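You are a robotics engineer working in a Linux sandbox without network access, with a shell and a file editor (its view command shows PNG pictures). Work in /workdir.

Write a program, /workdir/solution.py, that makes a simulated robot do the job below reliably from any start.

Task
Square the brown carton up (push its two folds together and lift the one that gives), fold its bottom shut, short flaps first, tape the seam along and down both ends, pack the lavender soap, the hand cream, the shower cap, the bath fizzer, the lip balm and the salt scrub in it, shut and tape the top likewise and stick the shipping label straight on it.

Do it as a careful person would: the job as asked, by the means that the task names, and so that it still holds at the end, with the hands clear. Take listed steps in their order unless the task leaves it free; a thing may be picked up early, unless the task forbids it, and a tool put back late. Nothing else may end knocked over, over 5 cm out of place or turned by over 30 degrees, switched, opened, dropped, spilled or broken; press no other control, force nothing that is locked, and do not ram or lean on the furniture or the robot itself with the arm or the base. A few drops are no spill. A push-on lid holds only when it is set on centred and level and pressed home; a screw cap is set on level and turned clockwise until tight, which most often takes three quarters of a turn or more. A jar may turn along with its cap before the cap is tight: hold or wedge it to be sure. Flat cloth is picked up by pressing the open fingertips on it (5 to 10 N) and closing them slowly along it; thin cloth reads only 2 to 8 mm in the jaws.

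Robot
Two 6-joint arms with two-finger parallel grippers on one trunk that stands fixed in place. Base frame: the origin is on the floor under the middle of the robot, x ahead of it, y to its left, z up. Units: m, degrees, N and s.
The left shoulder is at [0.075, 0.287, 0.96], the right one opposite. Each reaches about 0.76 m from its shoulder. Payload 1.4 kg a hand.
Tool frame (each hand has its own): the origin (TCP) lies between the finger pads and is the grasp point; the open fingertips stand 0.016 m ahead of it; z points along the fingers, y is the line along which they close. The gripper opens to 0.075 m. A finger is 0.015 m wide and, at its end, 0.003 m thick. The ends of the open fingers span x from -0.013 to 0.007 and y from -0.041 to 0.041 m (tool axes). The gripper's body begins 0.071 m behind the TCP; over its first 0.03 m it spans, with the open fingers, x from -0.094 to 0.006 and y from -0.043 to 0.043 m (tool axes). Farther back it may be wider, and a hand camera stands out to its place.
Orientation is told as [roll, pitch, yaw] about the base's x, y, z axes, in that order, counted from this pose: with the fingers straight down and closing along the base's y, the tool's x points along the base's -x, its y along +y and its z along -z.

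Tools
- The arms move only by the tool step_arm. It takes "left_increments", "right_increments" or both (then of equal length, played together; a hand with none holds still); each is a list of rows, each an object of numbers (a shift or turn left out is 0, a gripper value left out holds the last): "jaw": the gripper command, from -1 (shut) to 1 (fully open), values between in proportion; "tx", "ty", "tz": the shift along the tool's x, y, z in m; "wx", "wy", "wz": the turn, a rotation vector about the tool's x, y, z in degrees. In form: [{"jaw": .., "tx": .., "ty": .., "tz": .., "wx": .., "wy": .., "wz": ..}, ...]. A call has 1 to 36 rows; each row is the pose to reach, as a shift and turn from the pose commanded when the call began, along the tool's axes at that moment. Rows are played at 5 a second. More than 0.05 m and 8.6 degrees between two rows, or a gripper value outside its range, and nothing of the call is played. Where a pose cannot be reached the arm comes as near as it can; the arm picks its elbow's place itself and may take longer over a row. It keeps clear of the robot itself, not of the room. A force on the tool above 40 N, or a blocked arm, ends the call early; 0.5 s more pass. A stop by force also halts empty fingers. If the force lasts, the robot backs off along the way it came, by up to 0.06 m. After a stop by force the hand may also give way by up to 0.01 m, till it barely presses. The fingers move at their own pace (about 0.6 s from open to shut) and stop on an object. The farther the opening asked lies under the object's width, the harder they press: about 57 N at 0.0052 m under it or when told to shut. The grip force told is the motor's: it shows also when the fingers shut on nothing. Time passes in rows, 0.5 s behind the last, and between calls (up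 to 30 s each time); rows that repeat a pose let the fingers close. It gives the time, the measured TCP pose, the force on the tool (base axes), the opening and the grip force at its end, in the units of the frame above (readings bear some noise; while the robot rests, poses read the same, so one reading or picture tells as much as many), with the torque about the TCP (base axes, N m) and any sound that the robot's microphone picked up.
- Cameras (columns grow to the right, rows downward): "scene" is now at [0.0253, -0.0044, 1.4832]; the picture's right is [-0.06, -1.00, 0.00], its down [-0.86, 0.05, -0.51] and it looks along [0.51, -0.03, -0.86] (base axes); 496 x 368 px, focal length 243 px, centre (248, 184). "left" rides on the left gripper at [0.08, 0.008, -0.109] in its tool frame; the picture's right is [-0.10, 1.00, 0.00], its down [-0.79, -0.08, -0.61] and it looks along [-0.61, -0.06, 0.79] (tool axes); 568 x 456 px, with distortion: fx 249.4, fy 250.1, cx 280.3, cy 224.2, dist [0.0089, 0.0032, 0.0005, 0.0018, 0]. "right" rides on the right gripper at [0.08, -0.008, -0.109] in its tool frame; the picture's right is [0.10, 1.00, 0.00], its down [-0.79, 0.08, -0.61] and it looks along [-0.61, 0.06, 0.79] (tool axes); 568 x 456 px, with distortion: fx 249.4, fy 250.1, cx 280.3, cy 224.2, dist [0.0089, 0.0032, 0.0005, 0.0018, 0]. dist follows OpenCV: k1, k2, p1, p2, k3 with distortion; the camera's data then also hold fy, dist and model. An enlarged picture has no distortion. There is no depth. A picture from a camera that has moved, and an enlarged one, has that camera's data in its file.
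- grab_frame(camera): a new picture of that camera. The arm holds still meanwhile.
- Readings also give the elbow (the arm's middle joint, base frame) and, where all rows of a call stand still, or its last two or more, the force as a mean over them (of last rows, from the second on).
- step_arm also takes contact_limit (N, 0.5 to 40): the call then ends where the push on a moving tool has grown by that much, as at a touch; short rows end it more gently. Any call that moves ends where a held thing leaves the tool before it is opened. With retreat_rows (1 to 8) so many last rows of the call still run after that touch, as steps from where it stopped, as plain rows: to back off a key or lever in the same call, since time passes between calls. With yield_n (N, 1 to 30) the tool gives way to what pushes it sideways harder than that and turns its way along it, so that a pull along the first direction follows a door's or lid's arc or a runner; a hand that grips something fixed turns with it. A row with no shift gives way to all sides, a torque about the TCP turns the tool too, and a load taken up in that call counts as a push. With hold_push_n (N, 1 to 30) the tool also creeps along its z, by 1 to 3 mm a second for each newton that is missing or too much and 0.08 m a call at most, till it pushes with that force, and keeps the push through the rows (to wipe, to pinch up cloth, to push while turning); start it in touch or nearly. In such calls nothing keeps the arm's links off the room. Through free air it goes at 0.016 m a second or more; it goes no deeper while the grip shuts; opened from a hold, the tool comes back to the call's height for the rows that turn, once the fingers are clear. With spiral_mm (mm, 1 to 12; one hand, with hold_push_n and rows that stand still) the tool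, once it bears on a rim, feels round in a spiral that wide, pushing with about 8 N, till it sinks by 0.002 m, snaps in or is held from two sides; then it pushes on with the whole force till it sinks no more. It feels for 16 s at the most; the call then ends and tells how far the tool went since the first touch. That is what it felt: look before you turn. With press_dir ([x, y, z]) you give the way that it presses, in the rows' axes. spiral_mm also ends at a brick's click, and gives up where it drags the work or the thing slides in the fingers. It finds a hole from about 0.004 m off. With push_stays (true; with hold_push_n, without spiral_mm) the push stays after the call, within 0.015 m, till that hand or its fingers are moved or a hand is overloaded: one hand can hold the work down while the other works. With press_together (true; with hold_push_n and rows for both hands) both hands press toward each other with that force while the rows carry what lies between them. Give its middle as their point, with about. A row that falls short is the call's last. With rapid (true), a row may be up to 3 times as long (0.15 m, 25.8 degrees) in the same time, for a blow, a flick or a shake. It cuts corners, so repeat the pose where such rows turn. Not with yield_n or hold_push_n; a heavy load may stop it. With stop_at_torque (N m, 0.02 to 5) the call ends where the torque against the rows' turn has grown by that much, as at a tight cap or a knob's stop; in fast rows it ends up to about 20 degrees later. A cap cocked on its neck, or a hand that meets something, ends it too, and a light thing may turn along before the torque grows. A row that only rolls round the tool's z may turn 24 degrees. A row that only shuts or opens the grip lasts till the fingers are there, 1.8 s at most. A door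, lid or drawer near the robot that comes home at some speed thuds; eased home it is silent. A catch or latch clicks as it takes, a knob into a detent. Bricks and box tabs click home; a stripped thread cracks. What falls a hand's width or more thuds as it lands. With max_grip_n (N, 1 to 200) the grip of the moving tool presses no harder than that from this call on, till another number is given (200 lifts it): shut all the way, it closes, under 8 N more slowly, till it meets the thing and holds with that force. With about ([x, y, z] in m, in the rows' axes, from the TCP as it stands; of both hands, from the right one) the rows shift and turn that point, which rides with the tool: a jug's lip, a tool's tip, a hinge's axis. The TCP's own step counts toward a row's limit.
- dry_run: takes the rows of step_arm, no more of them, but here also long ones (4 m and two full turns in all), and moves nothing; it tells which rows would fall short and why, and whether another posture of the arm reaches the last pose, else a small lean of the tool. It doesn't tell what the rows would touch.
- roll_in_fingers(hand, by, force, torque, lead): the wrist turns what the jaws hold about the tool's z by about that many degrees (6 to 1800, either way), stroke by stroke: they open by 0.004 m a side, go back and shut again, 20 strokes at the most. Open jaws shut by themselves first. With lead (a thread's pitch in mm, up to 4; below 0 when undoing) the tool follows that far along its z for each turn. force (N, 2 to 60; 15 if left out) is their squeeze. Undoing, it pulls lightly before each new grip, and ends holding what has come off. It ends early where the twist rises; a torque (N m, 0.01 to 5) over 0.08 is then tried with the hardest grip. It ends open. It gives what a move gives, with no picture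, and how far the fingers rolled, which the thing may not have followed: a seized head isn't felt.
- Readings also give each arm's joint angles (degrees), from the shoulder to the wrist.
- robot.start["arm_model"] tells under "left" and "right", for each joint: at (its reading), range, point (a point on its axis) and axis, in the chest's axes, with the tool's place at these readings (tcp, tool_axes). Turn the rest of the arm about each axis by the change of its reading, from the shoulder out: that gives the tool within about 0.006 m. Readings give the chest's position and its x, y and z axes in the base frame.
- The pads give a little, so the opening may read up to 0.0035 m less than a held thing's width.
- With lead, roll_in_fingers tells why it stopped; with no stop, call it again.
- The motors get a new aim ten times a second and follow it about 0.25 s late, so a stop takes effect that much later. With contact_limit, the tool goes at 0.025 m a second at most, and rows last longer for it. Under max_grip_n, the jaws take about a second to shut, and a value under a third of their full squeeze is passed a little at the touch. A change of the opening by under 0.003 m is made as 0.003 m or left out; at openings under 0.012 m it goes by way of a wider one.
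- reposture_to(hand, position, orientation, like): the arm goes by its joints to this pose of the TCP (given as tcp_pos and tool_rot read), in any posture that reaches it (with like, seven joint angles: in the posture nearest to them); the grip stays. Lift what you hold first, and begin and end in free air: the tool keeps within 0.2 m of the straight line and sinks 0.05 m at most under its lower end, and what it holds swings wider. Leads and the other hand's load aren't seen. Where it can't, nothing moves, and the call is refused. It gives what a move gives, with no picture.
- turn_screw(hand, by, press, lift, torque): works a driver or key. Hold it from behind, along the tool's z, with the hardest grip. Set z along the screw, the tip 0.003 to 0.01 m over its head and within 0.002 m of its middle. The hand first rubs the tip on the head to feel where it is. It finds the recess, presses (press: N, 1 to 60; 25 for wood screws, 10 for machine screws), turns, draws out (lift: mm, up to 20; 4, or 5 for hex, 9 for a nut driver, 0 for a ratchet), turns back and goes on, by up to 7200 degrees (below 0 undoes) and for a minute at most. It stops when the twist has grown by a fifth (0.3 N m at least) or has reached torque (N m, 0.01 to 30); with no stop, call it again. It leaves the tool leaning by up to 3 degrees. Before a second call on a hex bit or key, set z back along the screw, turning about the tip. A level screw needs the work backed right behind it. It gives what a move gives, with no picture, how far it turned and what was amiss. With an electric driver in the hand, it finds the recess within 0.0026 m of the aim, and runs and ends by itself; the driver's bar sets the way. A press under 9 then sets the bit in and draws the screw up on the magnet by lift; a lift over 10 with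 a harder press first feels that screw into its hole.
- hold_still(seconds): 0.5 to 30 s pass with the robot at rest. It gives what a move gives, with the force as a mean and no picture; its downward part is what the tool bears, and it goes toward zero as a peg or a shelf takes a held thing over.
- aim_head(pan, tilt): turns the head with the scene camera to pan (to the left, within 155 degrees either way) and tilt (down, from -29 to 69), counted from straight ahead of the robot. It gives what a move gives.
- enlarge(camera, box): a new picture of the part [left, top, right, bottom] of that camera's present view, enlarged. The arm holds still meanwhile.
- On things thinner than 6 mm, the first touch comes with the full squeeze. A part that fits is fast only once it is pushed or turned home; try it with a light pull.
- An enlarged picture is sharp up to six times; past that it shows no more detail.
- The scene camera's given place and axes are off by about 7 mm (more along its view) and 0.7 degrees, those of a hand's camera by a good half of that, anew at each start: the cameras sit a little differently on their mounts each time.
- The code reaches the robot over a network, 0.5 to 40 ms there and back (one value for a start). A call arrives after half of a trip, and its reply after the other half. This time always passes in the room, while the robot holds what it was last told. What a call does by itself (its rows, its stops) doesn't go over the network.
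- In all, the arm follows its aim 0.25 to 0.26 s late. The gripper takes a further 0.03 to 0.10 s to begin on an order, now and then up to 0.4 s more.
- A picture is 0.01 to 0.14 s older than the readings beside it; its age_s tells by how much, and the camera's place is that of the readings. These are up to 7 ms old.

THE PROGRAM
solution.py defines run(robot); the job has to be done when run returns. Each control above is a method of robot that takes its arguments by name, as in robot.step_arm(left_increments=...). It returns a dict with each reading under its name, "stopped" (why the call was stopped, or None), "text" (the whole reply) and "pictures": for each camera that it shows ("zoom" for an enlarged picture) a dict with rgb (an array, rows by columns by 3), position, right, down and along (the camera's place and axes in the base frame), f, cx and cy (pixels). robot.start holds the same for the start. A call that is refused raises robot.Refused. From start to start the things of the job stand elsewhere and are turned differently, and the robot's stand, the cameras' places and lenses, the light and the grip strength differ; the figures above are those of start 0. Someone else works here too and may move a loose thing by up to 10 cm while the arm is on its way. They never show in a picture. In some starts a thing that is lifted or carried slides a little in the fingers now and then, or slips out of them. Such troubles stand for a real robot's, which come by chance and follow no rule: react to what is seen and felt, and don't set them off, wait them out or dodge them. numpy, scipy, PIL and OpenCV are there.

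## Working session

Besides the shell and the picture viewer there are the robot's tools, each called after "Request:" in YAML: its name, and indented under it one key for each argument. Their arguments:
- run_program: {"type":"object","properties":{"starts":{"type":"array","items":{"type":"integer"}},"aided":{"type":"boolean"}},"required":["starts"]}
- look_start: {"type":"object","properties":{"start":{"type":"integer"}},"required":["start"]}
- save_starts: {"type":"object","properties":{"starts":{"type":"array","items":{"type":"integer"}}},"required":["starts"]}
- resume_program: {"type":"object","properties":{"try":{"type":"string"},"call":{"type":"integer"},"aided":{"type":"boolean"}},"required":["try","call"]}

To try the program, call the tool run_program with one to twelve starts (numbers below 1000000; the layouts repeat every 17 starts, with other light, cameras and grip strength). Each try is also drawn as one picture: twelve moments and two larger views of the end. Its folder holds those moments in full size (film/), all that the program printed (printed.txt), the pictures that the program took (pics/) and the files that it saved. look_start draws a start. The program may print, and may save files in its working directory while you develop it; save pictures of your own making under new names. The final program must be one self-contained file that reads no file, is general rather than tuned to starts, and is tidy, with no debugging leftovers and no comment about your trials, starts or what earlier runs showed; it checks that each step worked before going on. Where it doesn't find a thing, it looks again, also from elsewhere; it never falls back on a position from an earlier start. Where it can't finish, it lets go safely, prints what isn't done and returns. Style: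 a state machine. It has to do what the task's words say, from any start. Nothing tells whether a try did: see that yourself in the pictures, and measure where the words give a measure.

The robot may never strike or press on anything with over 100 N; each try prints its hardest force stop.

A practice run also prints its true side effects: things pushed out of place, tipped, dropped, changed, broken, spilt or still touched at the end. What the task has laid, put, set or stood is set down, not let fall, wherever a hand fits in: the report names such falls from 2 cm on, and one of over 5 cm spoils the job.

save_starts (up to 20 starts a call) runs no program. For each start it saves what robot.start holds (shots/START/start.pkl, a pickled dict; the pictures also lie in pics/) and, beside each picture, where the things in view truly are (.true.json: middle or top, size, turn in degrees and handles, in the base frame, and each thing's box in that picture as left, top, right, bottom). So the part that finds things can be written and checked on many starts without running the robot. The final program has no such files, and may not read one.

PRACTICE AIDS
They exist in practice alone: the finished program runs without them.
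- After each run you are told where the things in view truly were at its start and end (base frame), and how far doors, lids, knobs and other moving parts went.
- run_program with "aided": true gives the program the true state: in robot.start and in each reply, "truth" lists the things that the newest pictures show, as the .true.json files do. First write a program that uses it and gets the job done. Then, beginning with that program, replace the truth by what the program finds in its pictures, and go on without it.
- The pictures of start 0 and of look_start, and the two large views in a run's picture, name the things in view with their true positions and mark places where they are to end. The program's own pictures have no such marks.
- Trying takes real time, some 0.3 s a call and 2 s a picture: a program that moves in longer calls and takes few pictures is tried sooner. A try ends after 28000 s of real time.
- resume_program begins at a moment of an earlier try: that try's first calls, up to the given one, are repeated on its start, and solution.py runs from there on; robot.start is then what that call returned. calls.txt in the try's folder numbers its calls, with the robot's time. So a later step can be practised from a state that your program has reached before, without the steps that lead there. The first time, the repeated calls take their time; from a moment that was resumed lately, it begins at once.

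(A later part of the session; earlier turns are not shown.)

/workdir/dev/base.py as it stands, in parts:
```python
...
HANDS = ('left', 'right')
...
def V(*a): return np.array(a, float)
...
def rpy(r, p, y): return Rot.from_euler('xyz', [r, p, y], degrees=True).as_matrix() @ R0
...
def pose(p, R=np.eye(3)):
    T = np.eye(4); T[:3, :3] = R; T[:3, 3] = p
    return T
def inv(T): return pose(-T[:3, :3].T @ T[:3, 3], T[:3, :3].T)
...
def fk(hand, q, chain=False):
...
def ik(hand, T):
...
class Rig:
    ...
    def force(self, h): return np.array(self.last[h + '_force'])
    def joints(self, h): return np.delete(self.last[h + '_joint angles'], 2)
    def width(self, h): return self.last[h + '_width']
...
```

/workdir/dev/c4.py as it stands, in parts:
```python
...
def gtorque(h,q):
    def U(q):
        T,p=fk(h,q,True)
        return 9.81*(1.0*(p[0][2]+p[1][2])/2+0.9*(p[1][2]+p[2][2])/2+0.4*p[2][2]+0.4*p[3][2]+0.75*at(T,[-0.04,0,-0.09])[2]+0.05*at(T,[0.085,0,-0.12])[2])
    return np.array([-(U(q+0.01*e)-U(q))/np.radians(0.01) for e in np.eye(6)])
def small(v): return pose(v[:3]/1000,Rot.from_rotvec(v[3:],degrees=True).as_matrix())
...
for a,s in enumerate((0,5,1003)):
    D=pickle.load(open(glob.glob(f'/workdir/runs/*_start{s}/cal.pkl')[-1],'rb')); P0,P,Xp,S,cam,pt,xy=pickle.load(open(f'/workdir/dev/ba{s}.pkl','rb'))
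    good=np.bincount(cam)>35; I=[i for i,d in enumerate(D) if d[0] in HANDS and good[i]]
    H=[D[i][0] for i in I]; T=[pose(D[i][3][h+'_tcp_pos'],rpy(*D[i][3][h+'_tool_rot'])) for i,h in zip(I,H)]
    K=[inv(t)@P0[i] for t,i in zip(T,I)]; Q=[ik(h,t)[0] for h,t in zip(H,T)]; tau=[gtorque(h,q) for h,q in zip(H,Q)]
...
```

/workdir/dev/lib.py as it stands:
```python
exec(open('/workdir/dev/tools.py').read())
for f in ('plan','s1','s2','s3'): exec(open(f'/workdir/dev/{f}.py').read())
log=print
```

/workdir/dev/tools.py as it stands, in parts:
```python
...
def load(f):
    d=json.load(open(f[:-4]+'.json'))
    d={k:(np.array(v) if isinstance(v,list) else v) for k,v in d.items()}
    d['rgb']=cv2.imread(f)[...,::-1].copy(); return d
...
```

```bash
cd /workdir/dev
cat e17.py e19.py; cat ../runs/033_start11/log.txt | head -60
```

```text
def run(robot):
    g=Rig(robot); g.restore('030_start11','one'); S=true_stand(g); rim=0.176; C=at(S,[0,0,rim])
    steps=(-25,0,20,40,60,80,100,120,140)
    tips=[at(flap_frame(S,rim,2,a),[0.005-0.008*(0<a<70),0.025,0.06]) for a in steps]
    scenes=[carton_blocks(S,rim,[73,0,a+25 if a<50 else a+5,0]) for a in steps]
    hold=arm_balls('right',[g.cmd['right']])
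    P=trace('left',tips,scenes,hold)
    travel(g,'left',P[0],carton_blocks(S,rim,(73,0,0,0),True),jaw=-1)
    g.go(P[1:4],v=0.06,rest=1); g.show('40'); snap(g,C)
    g.go(P[4:],v=0.06,rest=1); g.show('140'); snap(g,C)
    g.go(P[7:3:-1],v=0.08); snap(g,C); g.mark('two')
    steps=(-25,0,20,40,60,80,92)
    tips=[at(flap_frame(S,rim,1,a),[0.005-0.008*(0<a<70),0.06,0.055]) for a in steps]
    scenes=[carton_blocks(S,rim,[90,a+25 if a<50 else a+5,90,0]) for a in steps]
    R=S[:3,:3]@turn(Z,45)@turn(Y,-45)@R0; W=0.075
    sweep=[tip(at(flap_frame(S,rim,3,a),[0.005-0.008*(0<a<70),0.08,0.049]),R,-W/2) for a in steps]
    check('right',sweep,width=W)
    O=[(np.r_[hold[0][0],o[0]],np.r_[hold[0][1],o[1]]) for o in arm_balls('right',sweep[-1:],W)]
    P=trace('left',tips,scenes,O)
    travel(g,'left',P[0],carton_blocks(S,rim,(73,0,73,0),True),jaw=-1)
    for a,b in ((1,3),(3,4),(4,7)):
        g.go(P[a:b],v=0.06,rest=1); g.show(str(steps[b-1])); snap(g,C)
    g.grip('right',0.03); g.go(None,shifted(g.cmd['right']@pose([0,0,-0.025]),-S[:3,0]*0.01),v=0.06)
    travel(g,'right',sweep[0],carton_blocks(S,rim,(90,90,90,0),True),jaw=1)
    for a,b in ((1,3),(3,4),(4,7)):
        g.go(None,sweep[a:b],v=0.06,rest=1); g.show(str(steps[b-1])); snap(g,C)
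    g.go(None,loaded('right',sweep[-1],-Z*18),v=0.03,rest=1)
    g.go(shifted(g.cmd['left'],Z*0.04),v=0.06); g.show('held')
    travel(g,'left',PARK['left'],carton_blocks(S,rim,(90,90,90,90),True)); snap(g,C); g.mark('shut')
def run(robot):
    g=Rig(robot); g.back('030_start11',66); g.pic=g.look(); S=true_stand(g,73.7); rim=0.176
    S0=S@pose([0.075*np.cos(np.radians(73.7))*-1,-0.003,0]); p0=g.tcp('right')[:3,3]; C=at(S,[0,0,rim])
    def now(): return shifted(S0,(g.tcp('right')[:3,3]-p0)*V(1,1,0)*1.3)
    for k,first,y in ((0,-40,-0.035),(2,-25,0.02)):
        S=now(); steps=(first,0,20,40,60,80,100,120,140,160,180,195)
        tips=[at(flap_frame(S,rim,k,a),[0.005-0.008*(0<a<70),y*(a<70),0.06]) for a in steps]
        def angles(a): return [a,0,0,0] if k==0 else [90,0,a,0]
        scenes=[carton_blocks(S,rim,angles(a+25 if a<50 else min(a+5,160))) for a in steps]
        P=trace('left',tips[:10],scenes,arm_balls('right',[g.cmd['right']]))
        P+=[shifted(P[-1],t-tips[9]) for t in tips[10:]]
        travel(g,'left',P[0],carton_blocks(S,rim,angles(first+25),True),jaw=-1)
        for a,b in ((1,4),(4,9),(9,10),(10,11),(11,12))[:5-k//2]:
            g.go(P[a:b],v=0.06,rest=1); g.show(str(steps[b-1])); log(at(inv(now()),tip_of(g.tcp('left')))); snap(g,C)
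        g.go(P[9:3:-1],v=0.08); snap(g,C)
    g.mark('two',S=now())
   trace  left 6.5 [(26, 17), (28, 24), (32, 14), (24, 16), (39, 10), (39, 10), (55, 7), (61, 10), (60, 2)]
   travel left 6 0.33 [0.026  0.0168]
[89] t=111.0 40 l p [318 -51 966] off [ -6.8 -10.    7.2] [-4.6  2.  -2.6] F [-6.1  1.   3.3] M [-0.02, 0.09, -0.05] w 0.0
[89] t=111.0 40 r p [400 -55 991] off [ 5.6 -0.6  3. ] [ 0.1 -1.3 -0.2] F [ 2.4 -1.2  7.2] M [-0.13, 0.48, -0.07] w 0.0027
    :[0.348, 0.086, 0.866]y-145t90 bB=0.6 bT=1.0 bw=93.1 fB=-1.4 inside:[0.392, 0.023, 0.911]y-145t lB=72.8 lw=86.9 rB=44.9 rT=-0.0 rw=86.9
[91] t=114.0 140 l p [336 -36 891] off [ 4.9 -0.1 12.7] [-2.1 -1.5  0.3] F [1.8 1.  3.3] M [0.01, -0.03, 0.0] w 0.0
[91] t=114.0 140 r p [410 -51 991] off [15.1  3.8  3.4] [ 1.  -3.6 -0.6] F [ 1.7 -0.1  5.4] M [0.16, -0.24, -0.1] w 0.0027
    :[0.36, 0.09, 0.866]y-146t90 bB=1.5 bT=0.7 bw=92.1 fB=-1.4 fT=1.6 inside:[0.403, 0.026, 0.911]y-146t lB=72.8 rB=143.7 rT=-0.0 rw=87.9
    :[0.36, 0.09, 0.866]y-146t90 bB=1.4 bT=0.2 bw=92.2 fB=-1.4 fT=1.9 inside:[0.403, 0.027, 0.911]y-146t lB=72.8 rB=78.2 rT=-0.0 rw=87.8
MARK two 94
   check  right room [45, 45, 49, 52, 56, 58, 59] clear [131. 132. 133. 133. 133. 132. 132.]
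   trace  left 0.0 [(48, 21), (53, 33), (57, 34), (58, 35), (58, 17), (57, 21), (56, 17)]
   travel left 4 0.11 [0.0027 0.018 ]
[96] t=123.6 20 l p [289  45 979] off [-5.2  9.8  0.5] [ 0.4  1.9 -0.2] F [-3.3  3.1 -1. ] M [-0.02, -0.02, -0.03] w 0.0
[96] t=123.6 20 r p [411 -53 991] off [16.5  1.7  3.1] [ 0.3 -4.   0.2] F [ 1.4 -1.9  4. ] M [0.32, -0.51, 0.06] w 0.0027
    :[0.357, 0.084, 0.866]y-145t90 bB=2.5 bT=1.5 bw=90.9 fB=6.4 fT=1.0 inside:[0.401, 0.021, 0.911]y-145t lB=72.9 lw=89.1 rB=74.8 rw=89.1
[98] t=124.8 40 l p [293  39 966] off [-10.2  17.   -2.3] [ 2.2  3.  -0.2] F [-4.2  5.9  0.5] M [-0.03, -0.04, -0.02] w 0.0
[98] t=124.8 40 r p [413 -56 991] off [18.7 -1.3  2.9] [-0.6 -4.6  0.7] F [ 1.6 -2.4  3.7] M [0.18, -0.36, 0.17] w 0.0027
    :[0.356, 0.077, 0.866]y-144t90 bB=3.8 bw=90.0 fB=9.6 fT=0.7 inside:[0.401, 0.015, 0.911]y-144t lB=73.1 lw=90.0 rB=74.8 rT=-0.0 rw=90.0
[100] t=126.3 92 l p [307  21 938] off [-6.3 13.1  7. ] [0.9 1.6 0.1] F [-7.5 10.2 14.8] M [-0.9, -0.13, -0.39] w 0.0
[100] t=126.3 92 r p [425 -70 990] off [ 30.7 -15.1   2.5] [-4.5 -7.5  1.7] F [ 7.3 -7.9 -1.1] M [0.09, -0.45, 0.34] w 0.0027
    :[0.37, 0.054, 0.866]y-143t90 bB=9.3 bw=90.0 fB=10.2 fT=-4.8 inside:[0.417, -0.007, 0.911]y-143t lB=73.3 lw=90.0 rB=74.9 rT=-0.0 rw=90.0
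   travel right 2 0.0 [0.0194 0.0034]
[105] t=132.8 20 l p [310  11 937] off [-3.3  2.8  5.6] [-1.1  1.  -0.5] F [-0.2  0.4 -0.1] M [0.04, 0.04, -0.02] w 0.0
[105] t=132.8 20 r p [435   2 970] off [ -5.2 -14.1  -2.3] [-3.6  1.9 -2.6] F [-0.7 -2.5 12.7] M [-1.62, 0.39, -0.15] w 0.0751
    :[0.372, 0.036, 0.866]y-135t90 bB=2.6 bw=92.0 fB=0.6 fT=0.1 inside:[0.426, -0.019, 0.911]y-135t lB=72.9 lw=88.0 rB=74.8 rT=-0.0 rw=88.0
[107] t=134.0 40 l p [310  11 937] off [-3.3  2.9  5.5] [-1.1  1.  -0.5] F [ 0.8 -1.4  0.8] M [0.0, 0.05, -0.03] w 0.0
[107] t=134.0 40 r p [430   9 964] off [ -2.2 -18.6   0.7] [-4.9  0.9 -3.3] F [-0.8 -3.9 24.2] M [-2.94, 0.73, -0.16] w 0.0751
    :[0.368, 0.033, 0.866]y-135t90 bB=9.8 bw=90.3 fB=0.6 fT=0.9 inside:[0.422, -0.021, 0.911]y-135t lB=72.9 lw=89.7 rB=75.1 rT=-0.0 rw=89.7
[109] t=135.5 92 l p [310  16 936] off [-3.1  7.6  4.9] [-0.1  1.   0.1] F [-3.9  5.9  5.6] M [-0.73, -0.23, -0.28] w 0.0
[109] t=135.5 92 r p [438  33 944] off [14.2 -6.9 13.5] [-0.9 -4.9  0.1] F [ -1.5 -12.5  22.3] M [-0.56, 0.18, 0.53] w 0.0742
    :[0.376, 0.051, 0.866]y-140t90 bB=10.4 bw=90.1 fB=7.0 fT=1.7 inside:[0.426, -0.007, 0.911]y-140t lB=74.8 lT=0.7 lw=89.9 rB=74.9 rw=89.9
[112] t=139.2 held l p [308  18 971] off [-4.9 10.1 -0.3] [0.6 1.9 0.1] F [-1.5  2.7 -2. ] M [-0.03, -0.08, 0.0] w 0.0
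[112] t=139.2 held r p [433  28 925] off [29.5 13.8 26.3] [ 3.7 -9.4  2.8] F [ 1.7 -1.4 24.2] M [-1.72, 0.64, 0.76] w 0.0745
   travel left 3 0.61 [0.033  0.1385]
    :[0.379, 0.048, 0.866]y-142t90 bB=19.3 bw=88.0 fB=-5.1 fT=1.4 inside:[0.426, -0.012, 0.911]y-142t lB=96.3 lT=0.7 lw=92.0 rB=75.7 rw=92.0
MARK shut 114
```

```bash
cd /workdir; cat > dev/c5.py <<'E'
exec(open('/workdir/dev/c4.py').read().split('G=[]')[0])
sets=[]
for s in (11,28,0,5,1003):
    D=pickle.load(open(glob.glob(f'/workdir/runs/*_start{s}/cal.pkl')[-1],'rb')); P0,P,Xp,S,cam,pt,xy=pickle.load(open(f'/workdir/dev/ba{s}.pkl','rb'))
    good=np.bincount(cam)>50; I=[i for i,d in enumerate(D) if d[0] in HANDS and good[i]]
    H=[D[i][0] for i in I]; T=[pose(D[i][3][h+'_tcp_pos'],rpy(*D[i][3][h+'_tool_rot'])) for i,h in zip(I,H)]
    K=[inv(t)@P0[i] for t,i in zip(T,I)]; Q=[ik(h,t)[0] for h,t in zip(H,T)]; tau=[gtorque(h,q) for h,q in zip(H,Q)]
    print(s,[np.mean([k[:3,3] for k,h in zip(K,H) if h==hh],0) for hh in HANDS], np.mean([q-np.delete(D[i][3][h+'_joint angles'],2) for q,i,h in zip(Q,I,H)],0))
    sets.append((P[I],H,K,Q,tau))
def one(x,c,st):
    P,H,K,Q,tau=st; out=[]
    for n in range(len(H)):
        U=small(x[:6])@P[n]; U[:3,3]=V(.4,0,.8)+(U[:3,3]-V(.4,0,.8))*(1+x[6]/1000); y=x[7:].reshape(2,-1)[HANDS.index(H[n])]
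        U=U@inv(K[n]@small(y[:6])); M=fk(H[n],Q[n]+y[6:12]+c[:6]*tau[n]+c[6:]*np.tanh(tau[n]/0.03))
        out+=[*((U[:3,3]-M[:3,3])*1000/1),*Rot.from_matrix(U[:3,:3]@M[:3,:3].T).as_rotvec(degrees=True)/0.15]
    return np.r_[out,(x[7:].reshape(2,-1)/np.r_[[3]*3,[.4]*3,[3]*6]).ravel()]
x=np.zeros((5,31)); c=np.zeros(12)
for it in range(6):
    Js=[]; rs=[]
    for k,st in enumerate(sets):
        r=one(x[k],c,st); J=np.zeros((len(r),5*31+12)); w=1/np.sqrt(1+(r/2)**2) if it>1 else np.ones(len(r))
        for j in range(31): J[:,31*k+j]=(one(x[k]+1e-3*np.eye(31)[j],c,st)-r)/1e-3
        for j in range(12): J[:,155+j]=(one(x[k],c+1e-3*np.eye(12)[j],st)-r)/1e-3
        Js.append(J*w[:,None]); rs.append(r*w)
    J=np.vstack(Js); pr=np.r_[np.zeros(155),np.ones(6),np.ones(6)*10]; d=-np.linalg.solve(J.T@J+np.diag(pr),J.T@np.concatenate(rs)+pr*np.r_[x.ravel(),c]); x+=d[:155].reshape(5,31); c+=d[155:]
print('flex',c[:6],'lash',c[6:])
for k in range(5): print(x[k,7:].reshape(2,12).round(2), rs[k][:-24].reshape(-1,6).std(0).round(2))
E
python3 dev/c5.py
```

```text
11 [array([ 0.0803,  0.0079, -0.1097]), array([ 0.0802, -0.0078, -0.1092])] [ 0.0065  0.0038  0.0011 -0.007  -0.0011  0.0007]
28 [array([ 0.08  ,  0.0078, -0.109 ]), array([ 0.0802, -0.0079, -0.1091])] [ 0.0007  0.0038 -0.0117 -0.0008  0.0015  0.0037]
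0 [array([ 0.0804,  0.0078, -0.1095]), array([ 0.0803, -0.0079, -0.1093])] [ 0.0011 -0.0086  0.0028 -0.0045  0.0037  0.0004]
5 [array([ 0.0799,  0.0076, -0.1089]), array([ 0.0801, -0.0079, -0.1091])] [ 0.0028  0.0009 -0.0029  0.0013 -0.0152  0.0036]
1003 [array([ 0.0798,  0.0079, -0.1089]), array([ 0.08  , -0.0079, -0.1089])] [ 0.0024  0.0194 -0.013   0.0103 -0.0135 -0.0116]
flex [-0.      0.0389  0.04    0.4135  0.8054  0.8133] lash [-0.      0.0114  0.0114  0.0884  0.0752 -0.004 ]
[[ 1.24 -0.11  1.17  0.25 -0.   -0.02 -0.15  0.43 -0.63  2.52 -0.19 -1.58]
 [-1.34 -4.07 -4.04  0.1  -0.01  0.04 -0.09  0.04  0.07  1.38 -0.18 -0.49]] [0.53 0.65 0.57 0.6  0.57 0.73]
[[-0.22 -0.43 -0.13  0.32  0.12  0.14 -0.12  0.52 -0.64  2.48 -0.16 -1.87]
 [ 1.29 -0.71 -1.92  0.2  -0.05 -0.1  -0.16 -0.06  0.18  1.34 -0.21 -0.61]] [0.46 0.6  0.49 0.53 0.49 0.71]
[[ 2.55  4.47 -8.89 -0.04 -0.15 -0.24  0.8  -0.05  0.63 -1.43  0.08  0.03]
 [-0.45 -1.98 -0.5   0.21 -0.2  -0.06 -1.21  0.19  0.3   1.17 -2.08  5.85]] [0.74 0.76 0.72 0.65 0.59 0.62]
[[-0.18 -0.23  0.27  0.55 -0.19 -0.14  0.19  0.1   0.06 -1.44  0.19  0.03]
 [-2.02  0.79  6.08 -0.1  -0.41 -0.18 -0.24 -0.02  0.06 -1.26 -0.6  -0.15]] [0.54 0.58 0.47 0.62 0.64 0.61]
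[[ 2.81  2.45  2.43  0.27  0.07 -0.05  0.84 -0.26  0.93 -1.54  0.09  0.27]
 [-1.66 -3.65 -7.43  0.06 -0.2   0.01 -1.2   0.13  0.08  1.42 -2.18  5.97]] [0.71 0.79 0.82 0.68 0.62 0.69]
```

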